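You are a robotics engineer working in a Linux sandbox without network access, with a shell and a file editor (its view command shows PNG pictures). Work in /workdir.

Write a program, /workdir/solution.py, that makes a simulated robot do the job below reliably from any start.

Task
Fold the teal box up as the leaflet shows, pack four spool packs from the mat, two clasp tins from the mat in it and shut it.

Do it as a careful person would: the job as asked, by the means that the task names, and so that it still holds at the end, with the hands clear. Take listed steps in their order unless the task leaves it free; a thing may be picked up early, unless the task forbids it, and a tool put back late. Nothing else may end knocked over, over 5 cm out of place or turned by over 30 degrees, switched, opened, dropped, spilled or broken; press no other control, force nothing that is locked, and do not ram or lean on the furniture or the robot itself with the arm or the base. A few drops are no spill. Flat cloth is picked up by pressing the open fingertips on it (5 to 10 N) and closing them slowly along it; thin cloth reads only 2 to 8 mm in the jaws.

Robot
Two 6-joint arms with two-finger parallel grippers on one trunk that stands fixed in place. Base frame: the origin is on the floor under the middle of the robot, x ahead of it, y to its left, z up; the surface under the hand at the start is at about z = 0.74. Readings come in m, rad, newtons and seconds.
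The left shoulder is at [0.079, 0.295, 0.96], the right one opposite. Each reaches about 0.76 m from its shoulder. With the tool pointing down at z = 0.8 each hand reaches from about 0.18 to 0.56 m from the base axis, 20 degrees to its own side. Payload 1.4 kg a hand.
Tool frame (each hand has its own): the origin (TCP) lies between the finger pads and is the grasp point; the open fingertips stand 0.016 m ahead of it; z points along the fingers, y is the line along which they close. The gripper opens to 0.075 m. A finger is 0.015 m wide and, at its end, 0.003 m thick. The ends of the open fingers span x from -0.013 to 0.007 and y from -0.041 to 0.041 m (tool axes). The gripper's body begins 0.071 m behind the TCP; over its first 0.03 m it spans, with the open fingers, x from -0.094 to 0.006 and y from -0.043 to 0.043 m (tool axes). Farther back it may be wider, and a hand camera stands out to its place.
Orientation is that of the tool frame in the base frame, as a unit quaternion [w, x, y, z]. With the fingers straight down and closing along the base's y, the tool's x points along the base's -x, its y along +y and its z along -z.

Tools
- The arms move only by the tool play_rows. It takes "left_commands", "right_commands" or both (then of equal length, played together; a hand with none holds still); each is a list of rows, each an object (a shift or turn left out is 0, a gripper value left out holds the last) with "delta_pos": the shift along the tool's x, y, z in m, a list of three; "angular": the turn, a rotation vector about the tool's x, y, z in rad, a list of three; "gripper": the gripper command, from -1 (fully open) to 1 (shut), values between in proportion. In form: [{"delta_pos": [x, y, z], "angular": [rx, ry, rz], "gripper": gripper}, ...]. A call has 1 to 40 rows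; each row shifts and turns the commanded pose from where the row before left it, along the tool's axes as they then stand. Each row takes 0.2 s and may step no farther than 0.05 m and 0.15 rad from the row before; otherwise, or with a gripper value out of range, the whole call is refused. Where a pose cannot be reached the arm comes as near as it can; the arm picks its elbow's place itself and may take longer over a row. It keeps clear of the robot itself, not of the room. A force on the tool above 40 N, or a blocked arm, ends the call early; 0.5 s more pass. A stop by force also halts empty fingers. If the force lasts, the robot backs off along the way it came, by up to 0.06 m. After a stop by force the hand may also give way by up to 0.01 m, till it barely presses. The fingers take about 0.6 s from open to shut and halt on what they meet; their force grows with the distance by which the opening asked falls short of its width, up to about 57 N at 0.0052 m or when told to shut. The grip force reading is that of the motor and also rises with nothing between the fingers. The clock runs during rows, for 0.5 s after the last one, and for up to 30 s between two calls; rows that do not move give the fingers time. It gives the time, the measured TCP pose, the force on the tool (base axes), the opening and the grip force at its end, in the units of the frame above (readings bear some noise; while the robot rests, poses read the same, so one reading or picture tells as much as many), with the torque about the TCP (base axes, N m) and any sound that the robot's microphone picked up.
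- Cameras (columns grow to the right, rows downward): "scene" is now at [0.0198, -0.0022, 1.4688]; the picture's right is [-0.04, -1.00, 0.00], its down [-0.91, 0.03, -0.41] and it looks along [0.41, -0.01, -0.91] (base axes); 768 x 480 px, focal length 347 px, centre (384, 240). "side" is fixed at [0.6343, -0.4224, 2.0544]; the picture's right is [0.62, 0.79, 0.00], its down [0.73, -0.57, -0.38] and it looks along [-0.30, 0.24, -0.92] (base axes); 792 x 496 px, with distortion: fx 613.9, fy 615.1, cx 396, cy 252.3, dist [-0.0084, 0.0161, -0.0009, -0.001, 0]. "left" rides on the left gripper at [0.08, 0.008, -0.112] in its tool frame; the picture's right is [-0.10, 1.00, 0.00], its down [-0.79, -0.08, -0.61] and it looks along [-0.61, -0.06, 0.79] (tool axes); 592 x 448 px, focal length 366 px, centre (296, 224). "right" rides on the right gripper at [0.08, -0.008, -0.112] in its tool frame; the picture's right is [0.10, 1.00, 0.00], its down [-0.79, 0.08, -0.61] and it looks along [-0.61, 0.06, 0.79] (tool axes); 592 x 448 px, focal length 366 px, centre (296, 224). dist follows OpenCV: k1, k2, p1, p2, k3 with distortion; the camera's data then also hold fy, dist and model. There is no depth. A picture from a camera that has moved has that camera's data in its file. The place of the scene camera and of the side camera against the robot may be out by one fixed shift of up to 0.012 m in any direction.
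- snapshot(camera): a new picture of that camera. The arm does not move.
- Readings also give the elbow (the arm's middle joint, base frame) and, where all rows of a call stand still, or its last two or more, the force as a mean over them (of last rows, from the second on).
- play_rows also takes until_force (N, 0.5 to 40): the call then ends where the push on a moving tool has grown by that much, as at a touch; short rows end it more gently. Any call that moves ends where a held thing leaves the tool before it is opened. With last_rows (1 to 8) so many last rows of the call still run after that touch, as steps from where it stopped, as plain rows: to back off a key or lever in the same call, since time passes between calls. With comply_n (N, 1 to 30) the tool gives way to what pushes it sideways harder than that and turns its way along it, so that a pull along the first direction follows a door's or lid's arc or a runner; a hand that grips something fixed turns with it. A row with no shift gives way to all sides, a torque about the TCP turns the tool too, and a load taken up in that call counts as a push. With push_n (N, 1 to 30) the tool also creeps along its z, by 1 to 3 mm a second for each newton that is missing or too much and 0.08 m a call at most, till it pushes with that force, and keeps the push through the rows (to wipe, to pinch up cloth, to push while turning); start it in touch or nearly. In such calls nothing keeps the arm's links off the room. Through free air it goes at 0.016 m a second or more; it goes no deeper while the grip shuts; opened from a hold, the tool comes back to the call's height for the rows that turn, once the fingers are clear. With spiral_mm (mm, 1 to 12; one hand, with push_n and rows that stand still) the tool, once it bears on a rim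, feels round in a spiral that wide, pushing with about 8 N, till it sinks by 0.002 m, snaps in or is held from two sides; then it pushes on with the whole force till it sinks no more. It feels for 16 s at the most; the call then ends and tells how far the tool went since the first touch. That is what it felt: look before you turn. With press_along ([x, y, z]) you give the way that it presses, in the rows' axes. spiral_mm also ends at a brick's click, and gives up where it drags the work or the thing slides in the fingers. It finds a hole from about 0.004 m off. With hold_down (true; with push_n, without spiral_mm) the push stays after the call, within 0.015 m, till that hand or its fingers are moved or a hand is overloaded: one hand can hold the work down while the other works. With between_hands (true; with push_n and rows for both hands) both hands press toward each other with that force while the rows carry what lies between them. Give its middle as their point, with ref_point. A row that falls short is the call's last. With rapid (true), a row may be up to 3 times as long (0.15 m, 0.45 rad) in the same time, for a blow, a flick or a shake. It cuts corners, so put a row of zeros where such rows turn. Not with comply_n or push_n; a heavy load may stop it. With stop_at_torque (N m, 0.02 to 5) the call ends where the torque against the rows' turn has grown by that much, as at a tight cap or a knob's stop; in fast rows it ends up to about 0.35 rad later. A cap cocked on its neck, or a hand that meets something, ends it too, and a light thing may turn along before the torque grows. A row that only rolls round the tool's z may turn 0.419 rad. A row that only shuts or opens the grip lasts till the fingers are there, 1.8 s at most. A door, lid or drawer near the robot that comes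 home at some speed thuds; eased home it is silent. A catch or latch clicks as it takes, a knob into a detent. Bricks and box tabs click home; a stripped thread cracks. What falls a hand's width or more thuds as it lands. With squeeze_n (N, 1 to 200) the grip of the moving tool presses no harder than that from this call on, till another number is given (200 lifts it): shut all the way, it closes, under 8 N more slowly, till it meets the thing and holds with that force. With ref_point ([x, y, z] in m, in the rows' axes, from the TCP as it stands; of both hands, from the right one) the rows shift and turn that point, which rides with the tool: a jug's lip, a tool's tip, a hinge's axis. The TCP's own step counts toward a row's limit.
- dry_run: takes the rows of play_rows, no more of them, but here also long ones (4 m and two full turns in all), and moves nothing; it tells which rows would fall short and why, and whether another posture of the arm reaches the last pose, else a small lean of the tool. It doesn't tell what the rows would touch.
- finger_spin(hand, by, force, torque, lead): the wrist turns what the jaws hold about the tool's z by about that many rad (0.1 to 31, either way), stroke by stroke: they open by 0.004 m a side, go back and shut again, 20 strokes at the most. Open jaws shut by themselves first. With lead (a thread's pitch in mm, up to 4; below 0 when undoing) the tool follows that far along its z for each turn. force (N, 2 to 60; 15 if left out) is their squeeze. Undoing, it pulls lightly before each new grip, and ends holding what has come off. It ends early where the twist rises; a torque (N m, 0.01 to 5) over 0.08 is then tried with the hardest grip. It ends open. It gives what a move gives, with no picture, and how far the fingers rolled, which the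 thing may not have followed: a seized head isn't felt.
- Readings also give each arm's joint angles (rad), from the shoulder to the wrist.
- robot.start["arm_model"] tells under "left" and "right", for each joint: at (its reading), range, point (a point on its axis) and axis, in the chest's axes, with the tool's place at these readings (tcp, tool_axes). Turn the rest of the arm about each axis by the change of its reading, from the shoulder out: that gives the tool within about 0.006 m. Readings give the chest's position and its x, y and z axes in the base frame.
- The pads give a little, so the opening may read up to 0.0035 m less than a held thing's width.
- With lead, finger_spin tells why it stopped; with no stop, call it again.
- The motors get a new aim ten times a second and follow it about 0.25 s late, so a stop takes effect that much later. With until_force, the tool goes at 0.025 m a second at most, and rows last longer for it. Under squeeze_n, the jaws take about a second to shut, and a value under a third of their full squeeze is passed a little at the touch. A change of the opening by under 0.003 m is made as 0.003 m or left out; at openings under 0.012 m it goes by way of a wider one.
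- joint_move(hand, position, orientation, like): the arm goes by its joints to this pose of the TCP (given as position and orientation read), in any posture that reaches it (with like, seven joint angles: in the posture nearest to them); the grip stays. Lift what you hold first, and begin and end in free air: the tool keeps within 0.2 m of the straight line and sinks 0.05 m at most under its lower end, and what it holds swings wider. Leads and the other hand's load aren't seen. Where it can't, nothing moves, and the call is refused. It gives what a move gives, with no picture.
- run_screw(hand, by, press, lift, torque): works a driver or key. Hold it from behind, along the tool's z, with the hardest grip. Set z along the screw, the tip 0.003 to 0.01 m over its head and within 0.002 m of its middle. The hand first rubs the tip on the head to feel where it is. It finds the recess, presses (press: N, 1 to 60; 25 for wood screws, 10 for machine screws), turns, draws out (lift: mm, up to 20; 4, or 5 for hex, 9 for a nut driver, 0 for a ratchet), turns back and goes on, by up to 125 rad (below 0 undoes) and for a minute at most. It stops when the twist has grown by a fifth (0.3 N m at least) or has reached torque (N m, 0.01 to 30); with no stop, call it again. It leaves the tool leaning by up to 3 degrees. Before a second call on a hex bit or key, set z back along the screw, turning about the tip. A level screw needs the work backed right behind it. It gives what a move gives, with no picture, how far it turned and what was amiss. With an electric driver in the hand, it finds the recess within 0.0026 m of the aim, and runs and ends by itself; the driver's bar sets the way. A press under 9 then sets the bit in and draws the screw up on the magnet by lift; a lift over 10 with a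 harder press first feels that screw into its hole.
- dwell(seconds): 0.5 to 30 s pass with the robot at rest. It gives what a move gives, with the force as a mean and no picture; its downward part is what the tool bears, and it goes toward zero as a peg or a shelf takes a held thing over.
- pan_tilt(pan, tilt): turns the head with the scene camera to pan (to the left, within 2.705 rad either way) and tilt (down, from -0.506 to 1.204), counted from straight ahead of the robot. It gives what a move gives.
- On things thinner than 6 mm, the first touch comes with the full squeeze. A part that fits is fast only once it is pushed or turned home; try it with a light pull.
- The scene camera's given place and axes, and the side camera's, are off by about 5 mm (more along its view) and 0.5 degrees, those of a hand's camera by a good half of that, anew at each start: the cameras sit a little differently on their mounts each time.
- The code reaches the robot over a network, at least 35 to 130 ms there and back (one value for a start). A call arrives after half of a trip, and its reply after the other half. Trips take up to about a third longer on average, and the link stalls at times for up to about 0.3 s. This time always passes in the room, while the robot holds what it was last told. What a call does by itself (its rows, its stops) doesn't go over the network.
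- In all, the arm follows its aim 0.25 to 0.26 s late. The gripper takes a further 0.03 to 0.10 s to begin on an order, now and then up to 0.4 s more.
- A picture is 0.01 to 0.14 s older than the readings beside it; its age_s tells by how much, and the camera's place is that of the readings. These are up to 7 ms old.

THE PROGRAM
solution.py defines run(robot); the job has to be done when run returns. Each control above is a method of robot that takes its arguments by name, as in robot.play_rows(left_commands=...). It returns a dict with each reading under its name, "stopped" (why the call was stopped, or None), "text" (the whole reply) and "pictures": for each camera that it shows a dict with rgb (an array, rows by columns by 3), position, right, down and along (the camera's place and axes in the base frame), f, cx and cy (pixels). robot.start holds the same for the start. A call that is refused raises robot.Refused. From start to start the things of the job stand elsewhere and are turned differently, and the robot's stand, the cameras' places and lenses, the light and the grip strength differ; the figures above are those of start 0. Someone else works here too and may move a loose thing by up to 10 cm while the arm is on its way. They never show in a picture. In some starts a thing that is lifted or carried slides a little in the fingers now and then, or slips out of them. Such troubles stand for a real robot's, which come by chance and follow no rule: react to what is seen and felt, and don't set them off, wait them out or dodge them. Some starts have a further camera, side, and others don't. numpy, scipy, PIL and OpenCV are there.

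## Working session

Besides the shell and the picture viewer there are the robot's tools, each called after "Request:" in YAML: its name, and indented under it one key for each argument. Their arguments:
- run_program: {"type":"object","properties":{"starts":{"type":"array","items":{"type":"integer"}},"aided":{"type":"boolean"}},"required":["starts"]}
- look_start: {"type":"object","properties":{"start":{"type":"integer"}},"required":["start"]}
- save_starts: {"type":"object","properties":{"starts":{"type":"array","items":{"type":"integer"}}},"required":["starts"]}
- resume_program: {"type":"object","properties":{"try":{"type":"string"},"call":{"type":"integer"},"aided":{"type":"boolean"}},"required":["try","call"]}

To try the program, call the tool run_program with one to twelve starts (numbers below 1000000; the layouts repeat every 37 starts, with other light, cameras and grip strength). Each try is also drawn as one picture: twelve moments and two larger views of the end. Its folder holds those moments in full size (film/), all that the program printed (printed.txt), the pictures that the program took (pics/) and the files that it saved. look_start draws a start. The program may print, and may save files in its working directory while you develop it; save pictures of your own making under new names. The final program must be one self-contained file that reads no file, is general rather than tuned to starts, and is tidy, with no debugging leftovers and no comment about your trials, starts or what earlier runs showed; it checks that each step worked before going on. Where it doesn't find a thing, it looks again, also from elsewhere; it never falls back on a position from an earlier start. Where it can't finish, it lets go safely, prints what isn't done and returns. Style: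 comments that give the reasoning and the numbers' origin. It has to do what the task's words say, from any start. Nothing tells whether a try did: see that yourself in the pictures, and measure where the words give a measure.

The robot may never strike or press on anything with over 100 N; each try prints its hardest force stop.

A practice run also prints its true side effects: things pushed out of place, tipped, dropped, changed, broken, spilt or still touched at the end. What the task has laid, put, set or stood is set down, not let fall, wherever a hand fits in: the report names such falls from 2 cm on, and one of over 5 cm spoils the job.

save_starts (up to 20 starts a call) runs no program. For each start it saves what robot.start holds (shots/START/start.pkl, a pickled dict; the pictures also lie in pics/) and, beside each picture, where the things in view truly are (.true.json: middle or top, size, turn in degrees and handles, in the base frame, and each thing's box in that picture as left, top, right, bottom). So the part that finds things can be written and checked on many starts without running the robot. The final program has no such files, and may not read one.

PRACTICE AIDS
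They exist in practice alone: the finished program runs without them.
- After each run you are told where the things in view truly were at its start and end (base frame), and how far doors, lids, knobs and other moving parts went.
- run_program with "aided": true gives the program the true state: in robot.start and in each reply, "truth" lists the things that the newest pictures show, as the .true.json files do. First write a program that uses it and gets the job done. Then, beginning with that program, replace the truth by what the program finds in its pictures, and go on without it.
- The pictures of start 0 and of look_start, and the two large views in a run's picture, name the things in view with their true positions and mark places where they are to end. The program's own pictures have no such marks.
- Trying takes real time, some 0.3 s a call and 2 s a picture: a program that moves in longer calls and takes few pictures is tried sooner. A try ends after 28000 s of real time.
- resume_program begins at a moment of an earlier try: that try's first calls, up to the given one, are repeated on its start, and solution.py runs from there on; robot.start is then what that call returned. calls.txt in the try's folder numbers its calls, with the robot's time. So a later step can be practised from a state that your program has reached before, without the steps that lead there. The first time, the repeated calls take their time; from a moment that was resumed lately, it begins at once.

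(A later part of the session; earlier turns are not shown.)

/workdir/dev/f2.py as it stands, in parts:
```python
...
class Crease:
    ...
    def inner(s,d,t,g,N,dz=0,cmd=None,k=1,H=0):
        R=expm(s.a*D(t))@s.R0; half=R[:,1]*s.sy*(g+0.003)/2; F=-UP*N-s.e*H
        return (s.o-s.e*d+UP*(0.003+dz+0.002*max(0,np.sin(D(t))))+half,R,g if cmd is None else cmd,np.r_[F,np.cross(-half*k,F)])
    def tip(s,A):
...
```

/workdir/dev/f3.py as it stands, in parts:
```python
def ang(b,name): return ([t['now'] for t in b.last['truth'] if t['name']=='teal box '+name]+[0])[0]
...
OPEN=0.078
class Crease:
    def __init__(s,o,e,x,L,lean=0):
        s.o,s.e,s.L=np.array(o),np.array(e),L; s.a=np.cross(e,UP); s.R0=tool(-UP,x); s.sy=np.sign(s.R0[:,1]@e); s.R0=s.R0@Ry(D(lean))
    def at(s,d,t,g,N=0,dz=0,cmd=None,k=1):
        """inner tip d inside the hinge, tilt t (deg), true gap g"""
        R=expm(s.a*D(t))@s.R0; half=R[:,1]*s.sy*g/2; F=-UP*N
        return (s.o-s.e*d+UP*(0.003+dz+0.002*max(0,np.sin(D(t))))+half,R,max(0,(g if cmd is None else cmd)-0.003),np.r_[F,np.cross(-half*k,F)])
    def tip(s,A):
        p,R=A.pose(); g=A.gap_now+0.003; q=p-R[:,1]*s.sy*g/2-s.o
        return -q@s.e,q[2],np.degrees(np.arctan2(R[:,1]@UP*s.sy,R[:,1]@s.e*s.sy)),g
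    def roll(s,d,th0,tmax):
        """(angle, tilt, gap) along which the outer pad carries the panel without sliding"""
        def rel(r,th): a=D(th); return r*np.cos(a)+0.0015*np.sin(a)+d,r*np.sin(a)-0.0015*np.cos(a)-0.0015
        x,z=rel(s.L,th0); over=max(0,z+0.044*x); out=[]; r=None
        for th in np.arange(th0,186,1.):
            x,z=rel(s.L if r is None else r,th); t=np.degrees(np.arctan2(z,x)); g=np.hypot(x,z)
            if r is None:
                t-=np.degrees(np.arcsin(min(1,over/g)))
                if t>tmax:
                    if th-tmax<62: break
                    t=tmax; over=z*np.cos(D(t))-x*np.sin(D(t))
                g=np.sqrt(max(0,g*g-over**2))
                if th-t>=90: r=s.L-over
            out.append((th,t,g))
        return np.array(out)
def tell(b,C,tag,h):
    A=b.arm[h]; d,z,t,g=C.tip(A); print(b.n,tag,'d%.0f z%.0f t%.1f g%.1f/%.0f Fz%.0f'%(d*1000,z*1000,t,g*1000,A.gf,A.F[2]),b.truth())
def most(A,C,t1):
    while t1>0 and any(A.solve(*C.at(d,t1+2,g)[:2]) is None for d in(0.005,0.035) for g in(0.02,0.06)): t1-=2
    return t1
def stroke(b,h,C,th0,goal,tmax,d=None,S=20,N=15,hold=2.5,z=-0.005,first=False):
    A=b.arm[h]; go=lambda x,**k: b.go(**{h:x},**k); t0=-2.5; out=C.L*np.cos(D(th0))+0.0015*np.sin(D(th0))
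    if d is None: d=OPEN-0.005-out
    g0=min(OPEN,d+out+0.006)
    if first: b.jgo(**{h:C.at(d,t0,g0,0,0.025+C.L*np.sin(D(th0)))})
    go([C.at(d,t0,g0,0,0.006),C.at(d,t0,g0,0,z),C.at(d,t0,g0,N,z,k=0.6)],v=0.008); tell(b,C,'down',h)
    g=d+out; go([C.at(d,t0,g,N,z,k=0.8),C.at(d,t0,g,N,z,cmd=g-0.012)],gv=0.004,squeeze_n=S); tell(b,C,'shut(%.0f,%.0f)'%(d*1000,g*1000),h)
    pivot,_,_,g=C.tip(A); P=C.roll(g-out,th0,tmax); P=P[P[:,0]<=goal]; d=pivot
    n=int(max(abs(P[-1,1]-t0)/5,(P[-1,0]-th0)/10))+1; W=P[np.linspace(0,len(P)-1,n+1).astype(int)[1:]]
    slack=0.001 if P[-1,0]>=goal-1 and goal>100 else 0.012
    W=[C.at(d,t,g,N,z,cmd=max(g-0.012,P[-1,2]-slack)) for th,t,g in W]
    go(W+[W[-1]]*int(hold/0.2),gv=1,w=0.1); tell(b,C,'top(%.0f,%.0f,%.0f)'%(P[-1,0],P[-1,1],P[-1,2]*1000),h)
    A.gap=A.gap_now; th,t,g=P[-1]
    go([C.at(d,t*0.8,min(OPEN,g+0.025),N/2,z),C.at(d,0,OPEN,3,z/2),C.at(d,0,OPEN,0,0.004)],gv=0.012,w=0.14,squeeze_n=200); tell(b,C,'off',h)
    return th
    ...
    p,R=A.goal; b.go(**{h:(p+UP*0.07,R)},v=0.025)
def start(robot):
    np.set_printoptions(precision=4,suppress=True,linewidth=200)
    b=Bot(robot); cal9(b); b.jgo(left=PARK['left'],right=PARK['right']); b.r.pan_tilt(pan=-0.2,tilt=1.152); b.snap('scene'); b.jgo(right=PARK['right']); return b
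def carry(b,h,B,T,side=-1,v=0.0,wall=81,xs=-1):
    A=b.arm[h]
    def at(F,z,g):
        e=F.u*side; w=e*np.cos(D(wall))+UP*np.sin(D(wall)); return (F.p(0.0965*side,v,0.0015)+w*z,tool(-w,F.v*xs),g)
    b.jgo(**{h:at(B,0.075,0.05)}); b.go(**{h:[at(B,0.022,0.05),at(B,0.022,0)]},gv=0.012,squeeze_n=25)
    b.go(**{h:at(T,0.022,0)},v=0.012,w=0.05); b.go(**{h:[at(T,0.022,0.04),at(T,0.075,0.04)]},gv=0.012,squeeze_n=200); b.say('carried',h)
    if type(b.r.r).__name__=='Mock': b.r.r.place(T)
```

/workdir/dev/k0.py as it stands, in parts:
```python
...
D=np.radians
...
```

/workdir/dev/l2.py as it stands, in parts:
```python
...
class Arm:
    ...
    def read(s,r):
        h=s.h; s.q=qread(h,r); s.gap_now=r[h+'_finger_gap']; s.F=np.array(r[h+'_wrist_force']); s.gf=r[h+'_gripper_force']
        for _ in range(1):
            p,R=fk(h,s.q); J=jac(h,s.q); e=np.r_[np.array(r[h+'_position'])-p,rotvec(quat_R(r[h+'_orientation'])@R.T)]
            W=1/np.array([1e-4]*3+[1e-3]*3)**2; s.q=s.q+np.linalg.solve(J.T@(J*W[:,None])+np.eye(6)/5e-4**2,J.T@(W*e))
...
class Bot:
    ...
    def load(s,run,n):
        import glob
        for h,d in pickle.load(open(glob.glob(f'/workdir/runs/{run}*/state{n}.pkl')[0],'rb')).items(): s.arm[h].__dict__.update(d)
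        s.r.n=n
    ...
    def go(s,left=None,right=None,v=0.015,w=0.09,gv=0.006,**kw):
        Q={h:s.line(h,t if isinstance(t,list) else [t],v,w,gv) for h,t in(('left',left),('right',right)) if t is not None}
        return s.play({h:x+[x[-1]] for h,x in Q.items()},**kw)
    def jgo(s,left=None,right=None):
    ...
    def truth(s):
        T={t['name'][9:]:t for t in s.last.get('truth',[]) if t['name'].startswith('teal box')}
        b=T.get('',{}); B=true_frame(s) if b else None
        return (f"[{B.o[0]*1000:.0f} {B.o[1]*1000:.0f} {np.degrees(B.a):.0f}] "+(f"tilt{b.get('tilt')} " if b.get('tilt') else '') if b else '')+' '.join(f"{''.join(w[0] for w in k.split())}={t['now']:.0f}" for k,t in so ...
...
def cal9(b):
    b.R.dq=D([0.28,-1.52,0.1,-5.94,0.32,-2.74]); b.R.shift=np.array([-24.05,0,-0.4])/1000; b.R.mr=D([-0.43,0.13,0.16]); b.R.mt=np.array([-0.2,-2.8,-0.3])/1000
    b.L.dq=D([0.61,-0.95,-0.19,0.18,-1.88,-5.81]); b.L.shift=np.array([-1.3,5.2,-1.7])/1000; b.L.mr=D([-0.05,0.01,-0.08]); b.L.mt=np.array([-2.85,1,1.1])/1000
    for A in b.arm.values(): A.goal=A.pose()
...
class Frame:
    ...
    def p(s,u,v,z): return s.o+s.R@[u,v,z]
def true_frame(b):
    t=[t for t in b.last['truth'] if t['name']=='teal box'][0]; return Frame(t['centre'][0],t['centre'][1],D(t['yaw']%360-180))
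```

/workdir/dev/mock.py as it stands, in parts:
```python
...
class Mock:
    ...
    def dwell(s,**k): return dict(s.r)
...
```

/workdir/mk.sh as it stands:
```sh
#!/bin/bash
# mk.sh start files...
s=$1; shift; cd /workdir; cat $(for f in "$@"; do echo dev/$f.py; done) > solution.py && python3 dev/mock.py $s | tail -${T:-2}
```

Request:
run_program:
  starts: [9]
  aided: true

```text
start 9: the program crashed; ended at 106 s after 39 calls; force stops 0; side effects: none; picture: runs/037_start9/film.png
truly, at the start (base frame, m): teal box middle [0.397, -0.143, 0.741], turned -173.0 degrees; spool pack middle [0.456, 0.171, 0.759], turned -85.0 degrees; teal box inside top [0.397, -0.145, 0.743], turned -173.0 degrees; spool pack middle [0.368, 0.173, 0.759], turned -96.0 degrees; spool pack middle [0.371, 0.267, 0.759], turned -87.0 degrees; spool pack middle [0.459, 0.265, 0.759], turned -93.0 degrees; clasp tin middle [0.544, 0.169, 0.756], turned -91.0 degrees; clasp tin middle [0.547, 0.263, 0.756], turned -91.0 degrees; teal box right front ear middle [0.262, -0.046, 0.741], turned to -0.0 degrees (shut 90.0, open 0.0); teal box wall top middle [0.38, -0.001, 0.741], turned to -0.0 degrees (shut 90.0, open 0.0); teal box front wall middle [0.384, -0.03, 0.741], turned to -0.0 degrees (shut 90.0, open 0.0); teal box inner wall middle [0.377, 0.028, 0.741], turned to -0.0 degrees (shut 90.0, open 0.0); teal box right side middle [0.275, -0.157, 0.741], turned to 0.0 degrees (shut 90.0, open 0.0); mat middle [0.457, 0.218, 0.742], turned -91.0 degrees; teal box right back ear middle [0.288, -0.269, 0.741], turned to 0.0 degrees (shut 90.0, open 0.0); teal box left front ear middle [0.506, -0.017, 0.741], turned to -0.0 degrees (shut 90.0, open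 0.0)
truly, at the end (base frame, m): teal box middle [0.41, -0.138, 0.742], turned -171.0 degrees; spool pack middle [0.456, 0.171, 0.759], turned -85.0 degrees; teal box inside top [0.411, -0.14, 0.743], turned -171.0 degrees; spool pack middle [0.368, 0.173, 0.759], turned -96.0 degrees; spool pack middle [0.371, 0.267, 0.759], turned -87.0 degrees; spool pack middle [0.459, 0.265, 0.759], turned -93.0 degrees; clasp tin middle [0.544, 0.169, 0.756], turned -91.0 degrees; clasp tin middle [0.547, 0.263, 0.756], turned -91.0 degrees; teal box left side middle [0.531, -0.12, 0.749], turned to 15.7 degrees (shut 90.0, open 0.0); teal box left back ear middle [0.548, -0.231, 0.749], turned to 0.2 degrees (shut 90.0, open 0.0); teal box back wall middle [0.428, -0.25, 0.742], turned to 0.0 degrees (shut 90.0, open 0.0); teal box left front ear middle [0.514, -0.008, 0.749], turned to 0.2 degrees (shut 90.0, open 0.0); teal box left lid wing middle [0.556, -0.343, 0.742], turned to 0.0 degrees (shut 90.0, open 0.0); leaflet middle [0.726, -0.112, 0.873], turned -91.0 degrees; teal box lid middle [0.444, -0.357, 0.742], turned to -0.0 degrees (shut 90.0, open 0.0); teal box front wall middle [0.393, -0.026, 0.742], turned to 0.0 degrees (shut 90.0, open 0.0)
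truly, parts that move: teal box right front ear turns from 90 (shut) to 0 (open) degrees: -0 at the start, -0 to -0 on the way, 0 at the end; teal box wall top turns from 90 (shut) to 0 (open) degrees: -0 at the start, -0 to -0 on the way, -0 at the end; teal box front wall turns from 90 (shut) to 0 (open) degrees: -0 at the start, -0 to 0.4 on the way, 0 at the end; teal box inner wall turns from 90 (shut) to 0 (open) degrees: -0 at the start, -0 to -0 on the way, -0 at the end; teal box right side turns from 90 (shut) to 0 (open) degrees: 0 at the start, 0 to 64 on the way, 24.4 at the end; teal box right back ear turns from 90 (shut) to 0 (open) degrees: 0 at the start, 0 to 0.3 on the way, 0.2 at the end; teal box left front ear turns from 90 (shut) to 0 (open) degrees: -0 at the start, -0 to 0.2 on the way, 0.2 at the end; teal box right lid wing turns from 90 (shut) to 0 (open) degrees: 0 at the start, 0 to 0.1 on the way, 0.1 at the end
8 down d21 z4 t-2.1 g77.6/0 Fz25 [388 -142 7] rs=11
19 shut(21,73) d21 z4 t-1.8 g73.8/16 Fz24 [386 -142 7] rs=11
20 top(59,32,65) d7 z5 t34.5 g54.3/3 Fz16 [393 -142 6] rs=46
21 off d15 z7 t1.4 g78.0/0 Fz-3 [393 -142 6] rs=24
22 down d21 z4 t-2.1 g77.6/0 Fz27 [393 -142 6] rs=24
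23 shut(24,73) d20 z4 t-1.8 g67.0/13 Fz22 [393 -142 6] rs=25
24 top(71,32,56) d5 z5 t34.5 g46.6/12 Fz15 [399 -142 6] rs=64
25 off d14 z9 t1.3 g78.0/0 Fz-3 [399 -142 6] rs=32
30 carried e [ 2 -2  3] g39.8/0 F [ 1 -2 -4] [383 -140 7] rs=24
tmax 40
32 down d13 z3 t-2.6 g71.9/0 Fz20 [383 -140 7] 
33 shut(13,66) d12 z3 t-2.3 g66.8/11 Fz14 [384 -140 7] 
34 top(36,26,64) d6 z4 t26.5 g51.0/0 Fz8 [384 -140 7] ls=4
35 off d1 z18 t1.4 g77.8/0 Fz-1 [391 -138 7] ls=4
36 down d12 z3 t-2.2 g71.9/0 Fz18 [391 -138 7] ls=4
37 shut(13,66) d2 z3 t-1.2 g55.8/8 Fz14 [391 -138 7] ls=6
38 top(36,31,55) d-3 z4 t32.4 g52.3/11 Fz8 [391 -138 7] ls=40
39 off d-4 z10 t1.0 g78.0/0 Fz-3 [410 -138 9] ls=16
Traceback (most recent call last):
  File "solution.py", line 243, in run
    fold(b,'right',far,135,truth=None if mock else lambda:ang(b,'left side'))
    ~~~~^^^^^^^^^^^^^^^^^^^^^^^^^^^^^^^^^^^^^^^^^^^^^^^^^^^^^^^^^^^^^^^^^^^^^
  File "solution.py", line 223, in fold
    else: top=stroke(b,h,C,th0,goal,tmax,first=first)
              ~~~~~~^^^^^^^^^^^^^^^^^^^^^^^^^^^^^^^^^
  File "solution.py", line 208, in stroke
    go([C.at(d,t0,g0,0,0.006),C.at(d,t0,g0,0,z),C.at(d,t0,g0,N,z,k=0.6)],v=0.008); tell(b,C,'down',h)
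    ~~^^^^^^^^^^^^^^^^^^^^^^^^^^^^^^^^^^^^^^^^^^^^^^^^^^^^^^^^^^^^^^^^^^^^^^^^^^^
  File "solution.py", line 204, in <lambda>
    A=b.arm[h]; go=lambda x,**k: b.go(**{h:x},**k); t0=-2.5; out=C.L*np.cos(D(th0))+0.0015*np.sin(D(th0))
                                 ~~~~^^^^^^^^^^^^^
  File "solution.py", line 130, in go
    Q={h:s.line(h,t if isinstance(t,list) else [t],v,w,gv) for h,t in(('left',left),('right',right)) if t is not None}
         ~~~~~~^^^^^^^^^^^^^^^^^^^^^^^^^^^^^^^^^^^^^^^^^^^
  File "solution.py", line 125, in line
    if q is None or (q<QLO).any() or (q>QHI).any(): raise RuntimeError(f'unreachable {h} {p} {q}')
                                                    ^^^^^^^^^^^^^^^^^^^^^^^^^^^^^^^^^^^^^^^^^^^^^^
RuntimeError: unreachable right [ 0.5303 -0.1696  0.7473] None
```

```bash
cd /workdir && head -24 runs/037_start9/printed.txt
```

```text
tmax 32
6 down d6 z3 t-1.7 g71.6/0 Fz26 [397 -143 7] 
7 shut(13,66) d6 z4 t-1.4 g59.8/11 Fz22 [396 -143 7] 
8 top(36,29,58) d3 z4 t29.0 g46.6/0 Fz17 [396 -143 7] 
9 off d4 z10 t0.8 g78.0/0 Fz-3 [393 -143 7] 
10 down d7 z4 t-1.9 g71.9/0 Fz26 [393 -143 7] 
11 shut(13,66) d6 z4 t-1.7 g59.8/12 Fz22 [391 -143 7] 
12 top(36,29,58) d2 z4 t29.7 g44.4/0 Fz15 [390 -143 7] rs=2
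13 off d3 z7 t1.2 g78.0/0 Fz-4 [388 -142 7] rs=2
14 down d9 z3 t-2.0 g71.9/0 Fz27 [388 -142 7] rs=2
15 shut(13,66) d8 z4 t-1.8 g61.3/14 Fz20 [387 -143 7] rs=2
16 top(36,29,59) d-0 z5 t29.9 g48.5/0 Fz15 [388 -142 7] rs=11
17 off d3 z9 t1.2 g78.0/0 Fz-4 [388 -142 7] rs=11
18 down d21 z4 t-2.1 g77.6/0 Fz25 [388 -142 7] rs=11
19 shut(21,73) d21 z4 t-1.8 g73.8/16 Fz24 [386 -142 7] rs=11
20 top(59,32,65) d7 z5 t34.5 g54.3/3 Fz16 [393 -142 6] rs=46
21 off d15 z7 t1.4 g78.0/0 Fz-3 [393 -142 6] rs=24
22 down d21 z4 t-2.1 g77.6/0 Fz27 [393 -142 6] rs=24
23 shut(24,73) d20 z4 t-1.8 g67.0/13 Fz22 [393 -142 6] rs=25
24 top(71,32,56) d5 z5 t34.5 g46.6/12 Fz15 [399 -142 6] rs=64
25 off d14 z9 t1.3 g78.0/0 Fz-3 [399 -142 6] rs=32
30 carried e [ 2 -2  3] g39.8/0 F [ 1 -2 -4] [383 -140 7] rs=24
tmax 40
32 down d13 z3 t-2.6 g71.9/0 Fz20 [383 -140 7] 
```

```bash
cd /workdir && cat > dev/e21.py <<'E'
def first(b,h,C,S=6,N=12,N2=14,d=0.012,t0=-3.5,k=0,z=-0.005,steps=(8,16,24,30)):
    A=b.arm[h]; go=lambda x,**kw: b.go(**{h:x},**kw); g=d+C.L; g0=min(OPEN,g+0.008)
    b.jgo(**{h:C.at(d,t0,g0,0,0.025)})
    go([C.at(d,t0,g0,0,0.006),C.at(d,t0,g0,0,z),C.at(d,t0,g0,N,z,k=k)],v=0.008); tell(b,C,'down',h)
    go([C.at(d,t0,g0,N,z,k=k,cmd=g-0.012)]*4,gv=1,squeeze_n=S); tell(b,C,'shut',h)
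    d,_,_,g=C.tip(A); ta=t0
    for t in steps:
        go([C.at(d,x,g,N2,z,cmd=g-0.02) for x in np.linspace(ta,t,3)[1:]],gv=1,w=0.1); tell(b,C,'t%d'%t,h); ta=t
    A.gap=A.gap_now
    go([C.at(d,t*0.8,OPEN,N/2,z),C.at(d,0,OPEN,3,z/2),C.at(d,0,OPEN,0,0.05)],gv=0.012,w=0.14,squeeze_n=200); tell(b,C,'off',h)
def run(robot):
    np.set_printoptions(precision=4,suppress=True,linewidth=200)
    b=Bot(robot); cal9(b); mock=type(robot).__name__=='Mock'
    if mock: b=start(robot)
    else: b.load('037',4)
    B=true_frame(b); first(b,'right',Crease(B.p(-0.0965,0.0,0),-B.u,-B.v,0.053))
    B=true_frame(b); first(b,'right',Crease(B.p(-0.092,-0.22,0),-B.u,-B.v,0.0447),steps=(8,16,24))
    B=true_frame(b); first(b,'right',Crease(B.p(0,-0.303,0),-B.v,-B.u,0.0443))
    B=true_frame(b); first(b,'right',Crease(B.p(-0.02,0.143,0),B.v,-B.u,0.0545))
E
T=8 ./mk.sh 9 k0 l2 f3 e21; head -5 runs/037_start9/calls.txt
```

```text
29 down d11 z-2 t-3.5 g74.5/0 Fz0 [397 -143 7] 
30 shut d1 z-3 t-3.5 g54.5/0 Fz0 [397 -143 7] 
31 t8 d-8 z-0 t8.1 g34.5/0 Fz0 [397 -143 7] 
32 t16 d-8 z2 t16.1 g34.5/0 Fz0 [397 -143 7] 
33 t24 d-7 z3 t24.1 g34.5/0 Fz0 [397 -143 7] 
34 t30 d-7 z4 t30.1 g34.5/0 Fz0 [397 -143 7] 
35 off d0 z53 t-0.1 g78.0/0 Fz0 [397 -143 7] 
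calls 33
1 5.0 s play_rows
2 6.2 s pan_tilt
3 6.3 s snapshot
4 7.5 s play_rows
5 13.9 s play_rows
```

Request:
resume_program:
  try: "037_start9"
  call: 4
  aided: true

```text
start 9: the program ran to its end; ended at 96 s after 31 calls; force stops 0; side effects: none; picture: runs/038_start9/film.png
truly, at the start (base frame, m): teal box middle [0.397, -0.143, 0.741], turned -173.0 degrees; spool pack middle [0.456, 0.171, 0.759], turned -85.0 degrees; teal box inside top [0.397, -0.145, 0.743], turned -173.0 degrees; spool pack middle [0.368, 0.173, 0.759], turned -96.0 degrees; spool pack middle [0.371, 0.267, 0.759], turned -87.0 degrees; spool pack middle [0.459, 0.265, 0.759], turned -93.0 degrees; clasp tin middle [0.544, 0.169, 0.756], turned -91.0 degrees; clasp tin middle [0.547, 0.263, 0.756], turned -91.0 degrees; teal box right front ear middle [0.262, -0.046, 0.741], turned to -0.0 degrees (shut 90.0, open 0.0); teal box wall top middle [0.38, -0.001, 0.741], turned to -0.0 degrees (shut 90.0, open 0.0); teal box front wall middle [0.384, -0.03, 0.741], turned to -0.0 degrees (shut 90.0, open 0.0); teal box inner wall middle [0.377, 0.028, 0.741], turned to -0.0 degrees (shut 90.0, open 0.0); teal box right side middle [0.275, -0.157, 0.741], turned to 0.0 degrees (shut 90.0, open 0.0); mat middle [0.457, 0.218, 0.742], turned -91.0 degrees; teal box right back ear middle [0.288, -0.269, 0.741], turned to 0.0 degrees (shut 90.0, open 0.0); teal box left front ear middle [0.506, -0.017, 0.741], turned to -0.0 degrees (shut 90.0, open 0.0)
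truly, at the end (base frame, m): teal box middle [0.388, -0.146, 0.742], turned -173.0 degrees; spool pack middle [0.456, 0.171, 0.759], turned -85.0 degrees; teal box inside top [0.388, -0.148, 0.743], turned -173.0 degrees; spool pack middle [0.368, 0.173, 0.759], turned -96.0 degrees; spool pack middle [0.371, 0.267, 0.759], turned -87.0 degrees; spool pack middle [0.459, 0.265, 0.759], turned -93.0 degrees; clasp tin middle [0.544, 0.169, 0.756], turned -91.0 degrees; clasp tin middle [0.547, 0.263, 0.756], turned -91.0 degrees; teal box inner wall middle [0.368, 0.025, 0.742], turned to -0.2 degrees (shut 90.0, open 0.0); teal box wall top middle [0.372, -0.004, 0.742], turned to 0.5 degrees (shut 90.0, open 0.0); teal box front wall middle [0.375, -0.034, 0.742], turned to -0.1 degrees (shut 90.0, open 0.0); teal box right front ear middle [0.253, -0.049, 0.742], turned to 0.0 degrees (shut 90.0, open 0.0); teal box left front ear middle [0.497, -0.02, 0.742], turned to 0.0 degrees (shut 90.0, open 0.0); teal box right side middle [0.266, -0.16, 0.742], turned to 0.1 degrees (shut 90.0, open 0.0); mat middle [0.457, 0.218, 0.742], turned -91.0 degrees; teal box left side middle [0.511, -0.132, 0.742], turned to 0.0 degrees (shut 90.0, open 0.0)
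truly, parts that move: teal box right front ear turns from 90 (shut) to 0 (open) degrees: -0 at the start, -0 to -0 on the way, 0 at the end; teal box wall top turns from 90 (shut) to 0 (open) degrees: -0 at the start, -0 to 0.5 on the way, 0.5 at the end; teal box front wall turns from 90 (shut) to 0 (open) degrees: -0 at the start, -0.1 to -0 on the way, -0.1 at the end; teal box inner wall turns from 90 (shut) to 0 (open) degrees: -0 at the start, -0.2 to 0.1 on the way, -0.2 at the end; teal box right side turns from 90 (shut) to 0 (open) degrees: 0 at the start, 0 to 0.1 on the way, 0.1 at the end; teal box right back ear turns from 90 (shut) to 0 (open) degrees: 0 at the start, 0 to 0.1 on the way, 0.1 at the end; teal box left front ear turns from 90 (shut) to 0 (open) degrees: -0 at the start, -0 to -0 on the way, 0 at the end; teal box right lid wing turns from 90 (shut) to 0 (open) degrees: 0 at the start, 0 to 0.4 on the way, 0.4 at the end
6 down d6 z5 t-2.7 g72.7/0 Fz26 [397 -143 7] 
7 shut d-1 z4 t-2.2 g64.4/5 Fz27 [393 -143 7] 
8 t8 d-2 z4 t6.9 g47.7/0 Fz17 [392 -142 7] 
9 t16 d-3 z4 t15.2 g44.4/0 Fz16 [392 -142 7] 
10 t24 d-4 z4 t23.2 g44.1/0 Fz15 [392 -142 7] 
11 t30 d-4 z4 t29.3 g44.1/0 Fz14 [392 -142 7] 
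12 off d2 z54 t-0.3 g77.8/0 Fz-4 [390 -142 7] 
14 down d4 z1 t-2.0 g64.6/0 Fz26 [390 -142 7] 
15 shut d3 z1 t-1.9 g62.6/6 Fz27 [389 -143 7] 
16 t8 d3 z3 t7.2 g43.5/0 Fz13 [388 -143 7] 
17 t16 d2 z3 t14.7 g42.2/0 Fz15 [388 -143 7] 
18 t24 d2 z3 t22.7 g41.9/0 Fz15 [388 -143 7] 
19 off d5 z54 t-0.1 g78.0/0 Fz-5 [387 -144 7] 
21 down d11 z5 t-3.7 g63.7/0 Fz20 [387 -144 7] 
22 shut d2 z4 t-3.1 g50.3/7 Fz18 [388 -147 7] 
23 t8 d1 z3 t8.4 g49.9/5 Fz14 [388 -147 7] lf=12
24 t16 d-2 z4 t16.0 g29.0/0 Fz10 [388 -150 7] 
25 t24 d-2 z3 t23.3 g28.5/0 Fz12 [388 -150 7] 
26 t30 d-2 z4 t29.8 g30.9/0 Fz12 [388 -150 7] 
27 off d-0 z52 t-0.5 g78.0/0 Fz-3 [389 -151 7] 
29 down d11 z7 t-3.7 g73.6/0 Fz18 [389 -151 7] 
30 shut d-1 z4 t-2.5 g59.5/4 Fz18 [388 -149 7] 
31 t8 d-3 z4 t7.6 g43.0/0 Fz14 [388 -148 7] 
32 t16 d-4 z4 t14.9 g40.0/0 Fz15 [388 -147 7] 
33 t24 d-4 z4 t23.5 g39.7/0 Fz13 [388 -147 7] 
34 t30 d-4 z4 t29.5 g39.5/0 Fz13 [388 -147 7] 
35 off d-3 z49 t-0.5 g78.0/0 Fz-4 [388 -146 7]
```

```bash
cd /workdir && for r in 029 030 031; do echo == $r; cut -c1-110 runs/${r}_start9/printed.txt | head -34; done; cat dev/e16.py | tail -12
```

```text
== 029
6 drag [16.  5. -0.] [ 1.2 -3.5 -1.8] [387 -166 5] 
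7 drag [12.  4. -0.] [ 0.9 -3.4 -0.1] [385 -167 5] 
8 drag [ 9.  2. -0.] [ 0.8 -3.   0.2] [382 -168 5] 
11 press d16 z3 t-2.6 g75.0/0 Fz22 [382 -168 5] 
12 shut d13 z3 t-1.9 g65.1/9 Fz16 [383 -168 5] 
13 t10 d14 z2 t10.6 g64.2/12 Fz16 [383 -168 5] ls=16
14 t24 d9 z4 t22.8 g39.8/0 Fz13 [385 -168 5] ls=6
15 t36 d8 z3 t34.0 g0.0/30 Fz8 [384 -168 5] ls=6
17 let go d11 z26 t0.6 g74.8/0 Fz2 [384 -168 5] ls=6
20 press d9 z2 t-1.8 g74.6/0 Fz26 [384 -168 5] 
21 shut d10 z3 t-1.5 g60.1/14 Fz22 [383 -168 5] 
22 t10 d8 z3 t11.1 g59.4/12 Fz21 [384 -168 5] rs=15
23 t24 d7 z4 t22.8 g41.6/0 Fz15 [382 -168 5] rs=4
24 t36 d5 z4 t34.3 g7.7/0 Fz11 [381 -167 5] ls=6 rs=4
26 let go d13 z22 t0.2 g75.0/0 Fz-3 [381 -167 5] rs=4
== 030
6 shut d10 z4 t-1.5 g60.5/15 Fz25 [396 -143 7] 
7 t17 d7 z4 t16.5 g42.2/0 Fz18 [395 -143 7] rs=4
9 let go d8 z22 t0.5 g72.6/0 Fz-2 [394 -142 7] rs=4
12 shut d11 z3 t-1.3 g61.6/13 Fz23 [393 -143 7] rs=4
13 t17 d7 z4 t18.3 g59.0/8 Fz19 [393 -143 7] rs=24
14 t32 d2 z4 t32.4 g47.3/0 Fz14 [395 -142 7] rs=12
16 let go d9 z21 t0.4 g75.0/0 Fz-3 [395 -142 7] rs=12
19 shut d12 z3 t-1.5 g61.6/14 Fz23 [394 -142 7] rs=12
20 t17 d9 z4 t18.3 g58.5/7 Fz18 [394 -142 7] rs=36
21 t32 d3 z5 t32.9 g48.8/11 Fz14 [399 -142 6] rs=44
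23 let go d10 z21 t0.4 g75.0/0 Fz-3 [398 -142 6] rs=20
26 shut d13 z4 t-1.2 g60.7/14 Fz22 [396 -142 6] rs=20
27 t17 d10 z4 t17.8 g57.9/7 Fz18 [396 -142 6] rs=44
28 t32 d3 z5 t33.2 g46.9/12 Fz14 [402 -142 6] rs=54
30 let go d11 z23 t0.4 g75.0/0 Fz-3 [401 -142 6] rs=24
33 shut d13 z4 t-1.1 g58.1/12 Fz22 [400 -142 6] rs=25
34 t17 d7 z4 t18.3 g50.4/6 Fz18 [402 -142 6] rs=48
35 t32 d3 z5 t33.0 g44.2/12 Fz14 [404 -141 6] rs=60
37 let go d11 z22 t0.5 g73.9/0 Fz-1 [403 -142 6] rs=27
40 shut d14 z4 t-1.3 g58.7/8 Fz21 [402 -142 6] rs=27
41 t17 d8 z4 t18.5 g49.1/6 Fz18 [404 -142 6] rs=53
42 t32 d3 z5 t33.0 g42.0/10 Fz15 [406 -141 5] rs=66
44 let go d10 z24 t0.4 g74.8/0 Fz-3 [405 -141 6] rs=30
   ! 46 stopped in row 10 (right hand): the held thing left the tool; the commanded pose is now the measured o
Traceback (most recent call last):
  File "solution.py", line 230, in run
    over(b,crease(),f0,30)
    ~~~~^^^^^^^^^^^^^^^^^^
  File "solution.py", line 213, in over
    for g in(0.03,0.02,0.01,0.0): b.go(right=C.inner(0.003,0,g,12,-0.003),gv=0.005,squeeze_n=30); tell(b,C,'cl
== 031
   ! 47 stopped in row 9 (right hand): the force on the tool passed its limit at 40 N (the reading
Traceback (most recent call last):
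  File "solution.py", line 228, in run
    for g in(0.03,0.015,0.0): b.go(right=C.inner(0.003,0,g,12,-0.003),gv=0.005,squeeze_n=30); tell(b,C,'close'
                              ~~~~^^^^^^^^^^^^^^^^^^^^^^^^^^^^^^^^^^^^^^^^^^^^^^^^^^^^^^^^^^
  File "solution.py", line 130, in go
    return s.play({h:x+[x[-1]] for h,x in Q.items()},**kw)
           ~~~~~~^^^^^^^^^^^^^^^^^^^^^^^^^^^^^^^^^^^^^^^^^
  File "solution.py", line 114, in play
    raise RuntimeError('stopped')
RuntimeError: stopped
    R0=tool(-UP,-B.v)
    for u,v in((-0.02,0.215),):
      R0=tool(-UP,B.v)
      R0=tool(-UP,Rz(D(-28))@-B.v)
      for t in(5,-5):
        R=R0@Rx(D(t)); p=B.p(-0.04,-0.382,0.0034); half=R[:,1]*0.039*(1 if R[2,1]<0 else -1)
        b.jgo(right=(p+UP*0.05,R,0.075)); rec('above')
        b.go(right=(p+UP*0.005,R),v=0.005); rec('near')
        b.go(right=(p-UP*0.006,R),v=0.005); rec('touch')
        for F,k in(((0,0,-9),1),((0,0,-18),1),((0,0,-18),0),((0,0,-18),1),((3,0,-18),1),((-3,0,-18),1),((0,0,-18),1)):
            b.go(right=(p-UP*0.006,R,0.075,np.r_[F,np.cross(half*k,F)])); rec(f'{t} {F} {k}')
        b.go(right=[(p-UP*0.006,R),(p+UP*0.05,R)])
```

```bash
cd /workdir && python3 - <<'E'
s=open('dev/f3.py').read()
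s=s.replace("def at(s,d,t,g,N=0,dz=0,cmd=None,k=1):","def at(s,d,t,g,N=0,dz=0,cmd=None,k=1,H=0):").replace("F=-UP*N\n","F=-UP*N-s.e*H\n")
open('dev/f3.py','w').write(s)
E
cat > dev/e21.py <<'E'
def st(b,h,C,th0,goal,S=9,N=16,H=4,slack=0.004,t0=-2.5,z=-0.005,parts=4,first=False,tcap=40,hold=1.5):
    A=b.arm[h]; go=lambda x,**kw: b.go(**{h:x},**kw); out=C.L*np.cos(D(th0))+0.0015*np.sin(D(th0)); d=OPEN-(0.009 if th0<5 else 0.005)-out; tmax=most(A,C,tcap)
    if first: b.jgo(**{h:C.at(d,t0,OPEN,0,0.03)})
    go(C.at(d,t0,OPEN,0,0.007),v=0.008); e1=C.tip(A)[0]-d
    go([C.at(d-e1,t0,OPEN,0,z),C.at(d-e1,t0,OPEN,N,z,k=0.6)],v=0.008); e2=C.tip(A)[0]-d; d+=e2; g=d+out
    go([C.at(d,t0,g,N,z,k=0.8,H=2)]+[C.at(d,t0,g,N,z,cmd=g-0.010,H=2)]*2,gv=0.004,squeeze_n=S); tell(b,C,'shut(e%.0f %.0f d%.0f)'%(e1*1000,e2*1000,d*1000),h)
    d,_,_,g=C.tip(A); P=C.roll(g-out,th0,tmax); P=P[P[:,0]<=goal]
    n=max(parts,int(max(abs(P[-1,1]-t0)/4,(P[-1,0]-th0)/8))+1); W=P[np.linspace(0,len(P)-1,n+1).astype(int)[1:]]
    for part in np.array_split(W,parts):
        go([C.at(d,t,g,N,z,cmd=g-slack,H=H) for th,t,g in part],gv=1,w=0.1); tell(b,C,' (%.0f,%.0f,%.0f)'%tuple(part[-1]*[1,1,1000]),h)
    b.r.dwell(seconds=hold); A.gap=A.gap_now; th,t,g=P[-1]
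    go([C.at(d,t*0.8,min(OPEN,g+0.025),N/2,z),C.at(d,0,OPEN,3,z/2),C.at(d,0,OPEN,0,0.004)],gv=0.012,w=0.14,squeeze_n=200); tell(b,C,'off',h)
def run(robot):
    np.set_printoptions(precision=4,suppress=True,linewidth=200)
    b=Bot(robot); cal9(b); mock=type(robot).__name__=='Mock'
    if mock: b=start(robot)
    else: b.load('037',4)
    def near(): B=true_frame(b); return Crease(B.p(-0.0965,0.0,0),-B.u,-B.v,0.053)
    st(b,'right',near(),0,40,first=True,slack=0.006)
    for k in range(3): st(b,'right',near(),ang(b,'right side') or 15*k+10,135,parts=3,S=12 if k<2 else 16,slack=0.003)
E
T=8 ./mk.sh 9 k0 l2 f3 e21
```

```text
28  (69,32,54) d18 z-0 t31.7 g51.3/0 Fz0 [397 -143 7] 
30 off d19 z7 t-0.0 g78.0/0 Fz0 [397 -143 7] 
33 shut(e1 -0 d31) d26 z-2 t-2.5 g62.7/0 Fz0 [397 -143 7] 
34  (71,17,52) d25 z-1 t17.3 g49.3/0 Fz0 [397 -143 7] 
35  (103,32,36) d25 z-0 t32.1 g32.8/0 Fz0 [397 -143 7] 
36  (135,32,16) d25 z-0 t32.1 g12.8/0 Fz0 [397 -143 7] 
38 off d26 z7 t-0.0 g78.0/0 Fz0 [397 -143 7] 
calls 32
```

Request:
resume_program:
  try: "037_start9"
  call: 4
  aided: true

```text
start 9: the program ran to its end; ended at 75 s after 34 calls; force stops 0; side effects: none; picture: runs/039_start9/film.png
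truly, at the start (base frame, m): teal box middle [0.397, -0.143, 0.741], turned -173.0 degrees; spool pack middle [0.456, 0.171, 0.759], turned -85.0 degrees; teal box inside top [0.397, -0.145, 0.743], turned -173.0 degrees; spool pack middle [0.368, 0.173, 0.759], turned -96.0 degrees; spool pack middle [0.371, 0.267, 0.759], turned -87.0 degrees; spool pack middle [0.459, 0.265, 0.759], turned -93.0 degrees; clasp tin middle [0.544, 0.169, 0.756], turned -91.0 degrees; clasp tin middle [0.547, 0.263, 0.756], turned -91.0 degrees; teal box right front ear middle [0.262, -0.046, 0.741], turned to -0.0 degrees (shut 90.0, open 0.0); teal box wall top middle [0.38, -0.001, 0.741], turned to -0.0 degrees (shut 90.0, open 0.0); teal box front wall middle [0.384, -0.03, 0.741], turned to -0.0 degrees (shut 90.0, open 0.0); teal box inner wall middle [0.377, 0.028, 0.741], turned to -0.0 degrees (shut 90.0, open 0.0); teal box right side middle [0.275, -0.157, 0.741], turned to 0.0 degrees (shut 90.0, open 0.0); mat middle [0.457, 0.218, 0.742], turned -91.0 degrees; teal box right back ear middle [0.288, -0.269, 0.741], turned to 0.0 degrees (shut 90.0, open 0.0); teal box left front ear middle [0.506, -0.017, 0.741], turned to -0.0 degrees (shut 90.0, open 0.0)
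truly, at the end (base frame, m): teal box middle [0.383, -0.144, 0.741], turned -173.0 degrees; spool pack middle [0.456, 0.171, 0.759], turned -85.0 degrees; teal box inside top [0.383, -0.146, 0.743], turned -173.0 degrees; spool pack middle [0.368, 0.173, 0.759], turned -96.0 degrees; spool pack middle [0.371, 0.267, 0.759], turned -87.0 degrees; spool pack middle [0.459, 0.265, 0.759], turned -93.0 degrees; clasp tin middle [0.544, 0.169, 0.756], turned -91.0 degrees; clasp tin middle [0.547, 0.263, 0.756], turned -91.0 degrees; teal box right side middle [0.271, -0.158, 0.763], turned to 53.5 degrees (shut 90.0, open 0.0); teal box right back ear middle [0.286, -0.27, 0.763], turned to 0.1 degrees (shut 90.0, open 0.0); teal box right front ear middle [0.257, -0.047, 0.763], turned to 0.0 degrees (shut 90.0, open 0.0); teal box back wall middle [0.397, -0.256, 0.741], turned to 0.0 degrees (shut 90.0, open 0.0); teal box front wall middle [0.369, -0.032, 0.742], turned to 0.1 degrees (shut 90.0, open 0.0); teal box wall top middle [0.365, -0.002, 0.742], turned to -0.0 degrees (shut 90.0, open 0.0); teal box inner wall middle [0.361, 0.027, 0.742], turned to -0.0 degrees (shut 90.0, open 0.0); teal box right lid wing middle [0.299, -0.381, 0.742], turned to 0.0 degrees (shut 90.0, open 0.0)
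truly, parts that move: teal box right front ear turns from 90 (shut) to 0 (open) degrees: -0 at the start, -0 to -0 on the way, 0 at the end; teal box wall top turns from 90 (shut) to 0 (open) degrees: -0 at the start, -0 to -0 on the way, -0 at the end; teal box front wall turns from 90 (shut) to 0 (open) degrees: -0 at the start, -0 to 0.1 on the way, 0.1 at the end; teal box inner wall turns from 90 (shut) to 0 (open) degrees: -0 at the start, -0 to -0 on the way, -0 at the end; teal box right side turns from 90 (shut) to 0 (open) degrees: 0 at the start, 0 to 99 on the way, 53.5 at the end; teal box right back ear turns from 90 (shut) to 0 (open) degrees: 0 at the start, 0 to 0.1 on the way, 0.1 at the end; teal box left front ear turns from 90 (shut) to 0 (open) degrees: -0 at the start, -0 to -0 on the way, -0 at the end; teal box right lid wing turns from 90 (shut) to 0 (open) degrees: 0 at the start, 0 to 0 on the way, 0 at the end
8 shut(e-3 -2 d14) d12 z3 t-1.9 g66.8/13 Fz25 [395 -143 7] 
9  (13,8,66) d10 z3 t8.3 g66.4/10 Fz21 [395 -143 7] rs=12
10  (22,15,66) d9 z3 t15.7 g65.7/6 Fz19 [395 -143 7] rs=21
11  (31,22,65) d9 z4 t22.2 g57.3/0 Fz19 [395 -143 7] rs=6
12  (40,30,64) d9 z4 t29.6 g57.1/0 Fz17 [395 -143 7] rs=6
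14 off d9 z8 t0.7 g78.0/0 Fz-3 [393 -143 7] rs=6
17 shut(e-3 -1 d19) d16 z4 t-2.1 g70.1/10 Fz23 [391 -144 7] rs=6
18  (21,9,69) d13 z3 t9.5 g69.0/12 Fz22 [391 -144 7] rs=21
19  (36,20,67) d11 z4 t21.4 g65.9/8 Fz20 [391 -144 7] rs=36
20  (51,32,64) d10 z5 t33.0 g63.1/2 Fz17 [391 -144 7] rs=50
22 off d13 z8 t0.7 g77.8/0 Fz-4 [390 -143 7] rs=23
25 shut(e-3 -2 d21) d17 z4 t-2.1 g68.8/8 Fz21 [386 -144 7] rs=23
26  (39,9,66) d12 z3 t10.1 g63.9/9 Fz21 [386 -144 7] rs=40
27  (55,20,62) d11 z4 t21.7 g60.0/8 Fz19 [387 -144 7] rs=55
28  (71,32,58) d9 z5 t33.6 g55.1/1 Fz16 [387 -144 7] rs=70
30 off d15 z7 t0.6 g78.0/0 Fz-3 [387 -144 7] rs=36
33 shut(e-3 0 d29) d25 z4 t-2.1 g64.8/8 Fz23 [384 -144 7] rs=44
34  (53,9,60) d22 z3 t8.6 g56.7/0 Fz20 [384 -144 7] rs=64
35  (70,20,54) d21 z4 t20.5 g53.2/0 Fz20 [384 -144 7] rs=79
36  (88,31,48) d21 z4 t31.9 g43.0/0 Fz16 [384 -144 7] rs=99
38 off d24 z8 t0.2 g75.6/0 Fz-3 [383 -144 7] rs=54
```

```bash
cd /workdir
python3 - <<'E'
s=open('/workdir/dev/f3.py').read()
s=s.replace("if th-tmax<62: break","if th-tmax<62 and over<0.029: break")
a=s.index('def stroke'); e=s.index('def start')
s=s[:a]+'''def stroke(b,h,C,th0,goal,tmax,first=False,N=16,H=4,hold=3.0):
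    A=b.arm[h]; go=lambda x,**kw: b.go(**{h:x},**kw); t0,z=-2.5,-0.005; flat=th0<3
    out=C.L*np.cos(D(th0))+0.0015*np.sin(D(th0)); d=min(OPEN-(0.009 if flat else 0.005)-out,0.018 if flat else C.dmax)
    g0=min(OPEN,d+out+0.009)
    if first: b.jgo(**{h:C.at(d,t0,g0,0,0.025+C.L*np.sin(D(th0)))})
    go(C.at(d,t0,g0,0,0.007),v=0.01,gv=0.012); e1=C.tip(A)[0]-d
    go([C.at(d-e1,t0,g0,0,z),C.at(d-e1,t0,g0,N,z,k=0.6)],v=0.008); d=C.tip(A)[0]; g=d+out
    go([C.at(d,t0,g,N,z,k=0.8,H=2)]+[C.at(d,t0,g,N,z,cmd=g-0.010,H=2)]*2,gv=0.004,squeeze_n=9); tell(b,C,'shut(d%.0f)'%(d*1000),h)
    d,_,_,g=C.tip(A); de=g-out
    if th0>28: de=min(d,g-0.005); th0=np.degrees(np.arccos(min(1,(g-de-0.001)/C.L)))
    P=C.roll(de,th0,tmax); P=P[P[:,0]<=(38 if flat else goal)]; last=P[-1,0]>=goal-1 and goal>100
    n=int(max(abs(P[-1,1]-t0)/5,(P[-1,0]-th0)/9))+1; W=P[np.linspace(0,len(P)-1,n+1).astype(int)[1:]]
    W=[C.at(d,t,g,N,z,cmd=g-(0.005 if th-t<75 else 0.001),H=H if th<110 else H+2,k=1 if th<110 else 0) for th,t,g in W]
    go(W+[W[-1]]*(0 if flat else int(hold/0.2)),gv=1,w=0.11,squeeze_n=20 if last else 10); tell(b,C,' top(%.0f,%.0f,%.0f)'%tuple(P[-1]*[1,1,1000]),h)
    A.gap=A.gap_now; th,t,g=P[-1]
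    go([C.at(d,t*0.8,min(OPEN,g+0.025),N/2,z),C.at(d,0,OPEN,3,z/2),C.at(d,0,OPEN,0,0.004)],gv=0.012,w=0.14,squeeze_n=200); tell(b,C,'   off',h)
    return th
def fold(b,h,mk,goal,want,tcap=40,truth=None):
    A=b.arm[h]; tmax=most(A,mk(),tcap); print('tmax',tmax); th0=truth() if truth else 0
    for k in range(7):
        if th0>=want: break
        top=stroke(b,h,mk(),th0,goal,tmax,first=k==0); th0=truth() if truth else 0.6*top if top>38 else 6
    p,R=A.goal; b.go(**{h:(p+UP*0.07,R)},v=0.025)
'''+s[e:]
s=s.replace("def __init__(s,o,e,x,L,lean=0):\n","def __init__(s,o,e,x,L,lean=0,dmax=0.065):\n        s.dmax=dmax\n")
open('/workdir/dev/f3.py','w').write(s)
E
cat > dev/e20.py <<'E'
def run(robot):
    np.set_printoptions(precision=4,suppress=True,linewidth=200)
    b=Bot(robot); cal9(b); mock=type(robot).__name__=='Mock'
    if mock: b=start(robot)
    else: b.load('037',4)
    def near(): B=true_frame(b); return Crease(B.p(-0.0965,0.0,0),-B.u,-B.v,0.053)
    def far(): B=true_frame(b); return Crease(B.p(0.0965,-0.05,0),B.u,B.v,0.053)
    fold(b,'right',near,138,72,truth=None if mock else lambda:ang(b,'right side'))
    B=true_frame(b); carry(b,'right',B,Frame(0.35,-0.15,0),wall=ang(b,'right side') or 80)
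    fold(b,'right',far,138,72,truth=None if mock else lambda:ang(b,'left side'))
E
T=30 ./mk.sh 9 k0 l2 f3 e20 | grep top
```

```text
9  top(38,32,57) d9 z0 t31.7 g52.2/0 Fz0 [397 -143 7] 
14  top(46,32,59) d13 z0 t31.7 g54.3/0 Fz0 [397 -143 7] 
19  top(73,32,53) d18 z0 t31.7 g48.0/0 Fz0 [397 -143 7] 
24  top(137,19,22) d28 z-1 t19.3 g21.3/0 Fz0 [397 -143 7] 
35  top(38,32,57) d8 z1 t31.7 g52.2/0 Fz0 [350 -150 0] 
40  top(55,40,58) d12 z1 t39.6 g53.0/0 Fz0 [350 -150 0] 
45  top(138,40,15) d22 z-0 t40.2 g14.4/0 Fz0 [350 -150 0] 
```

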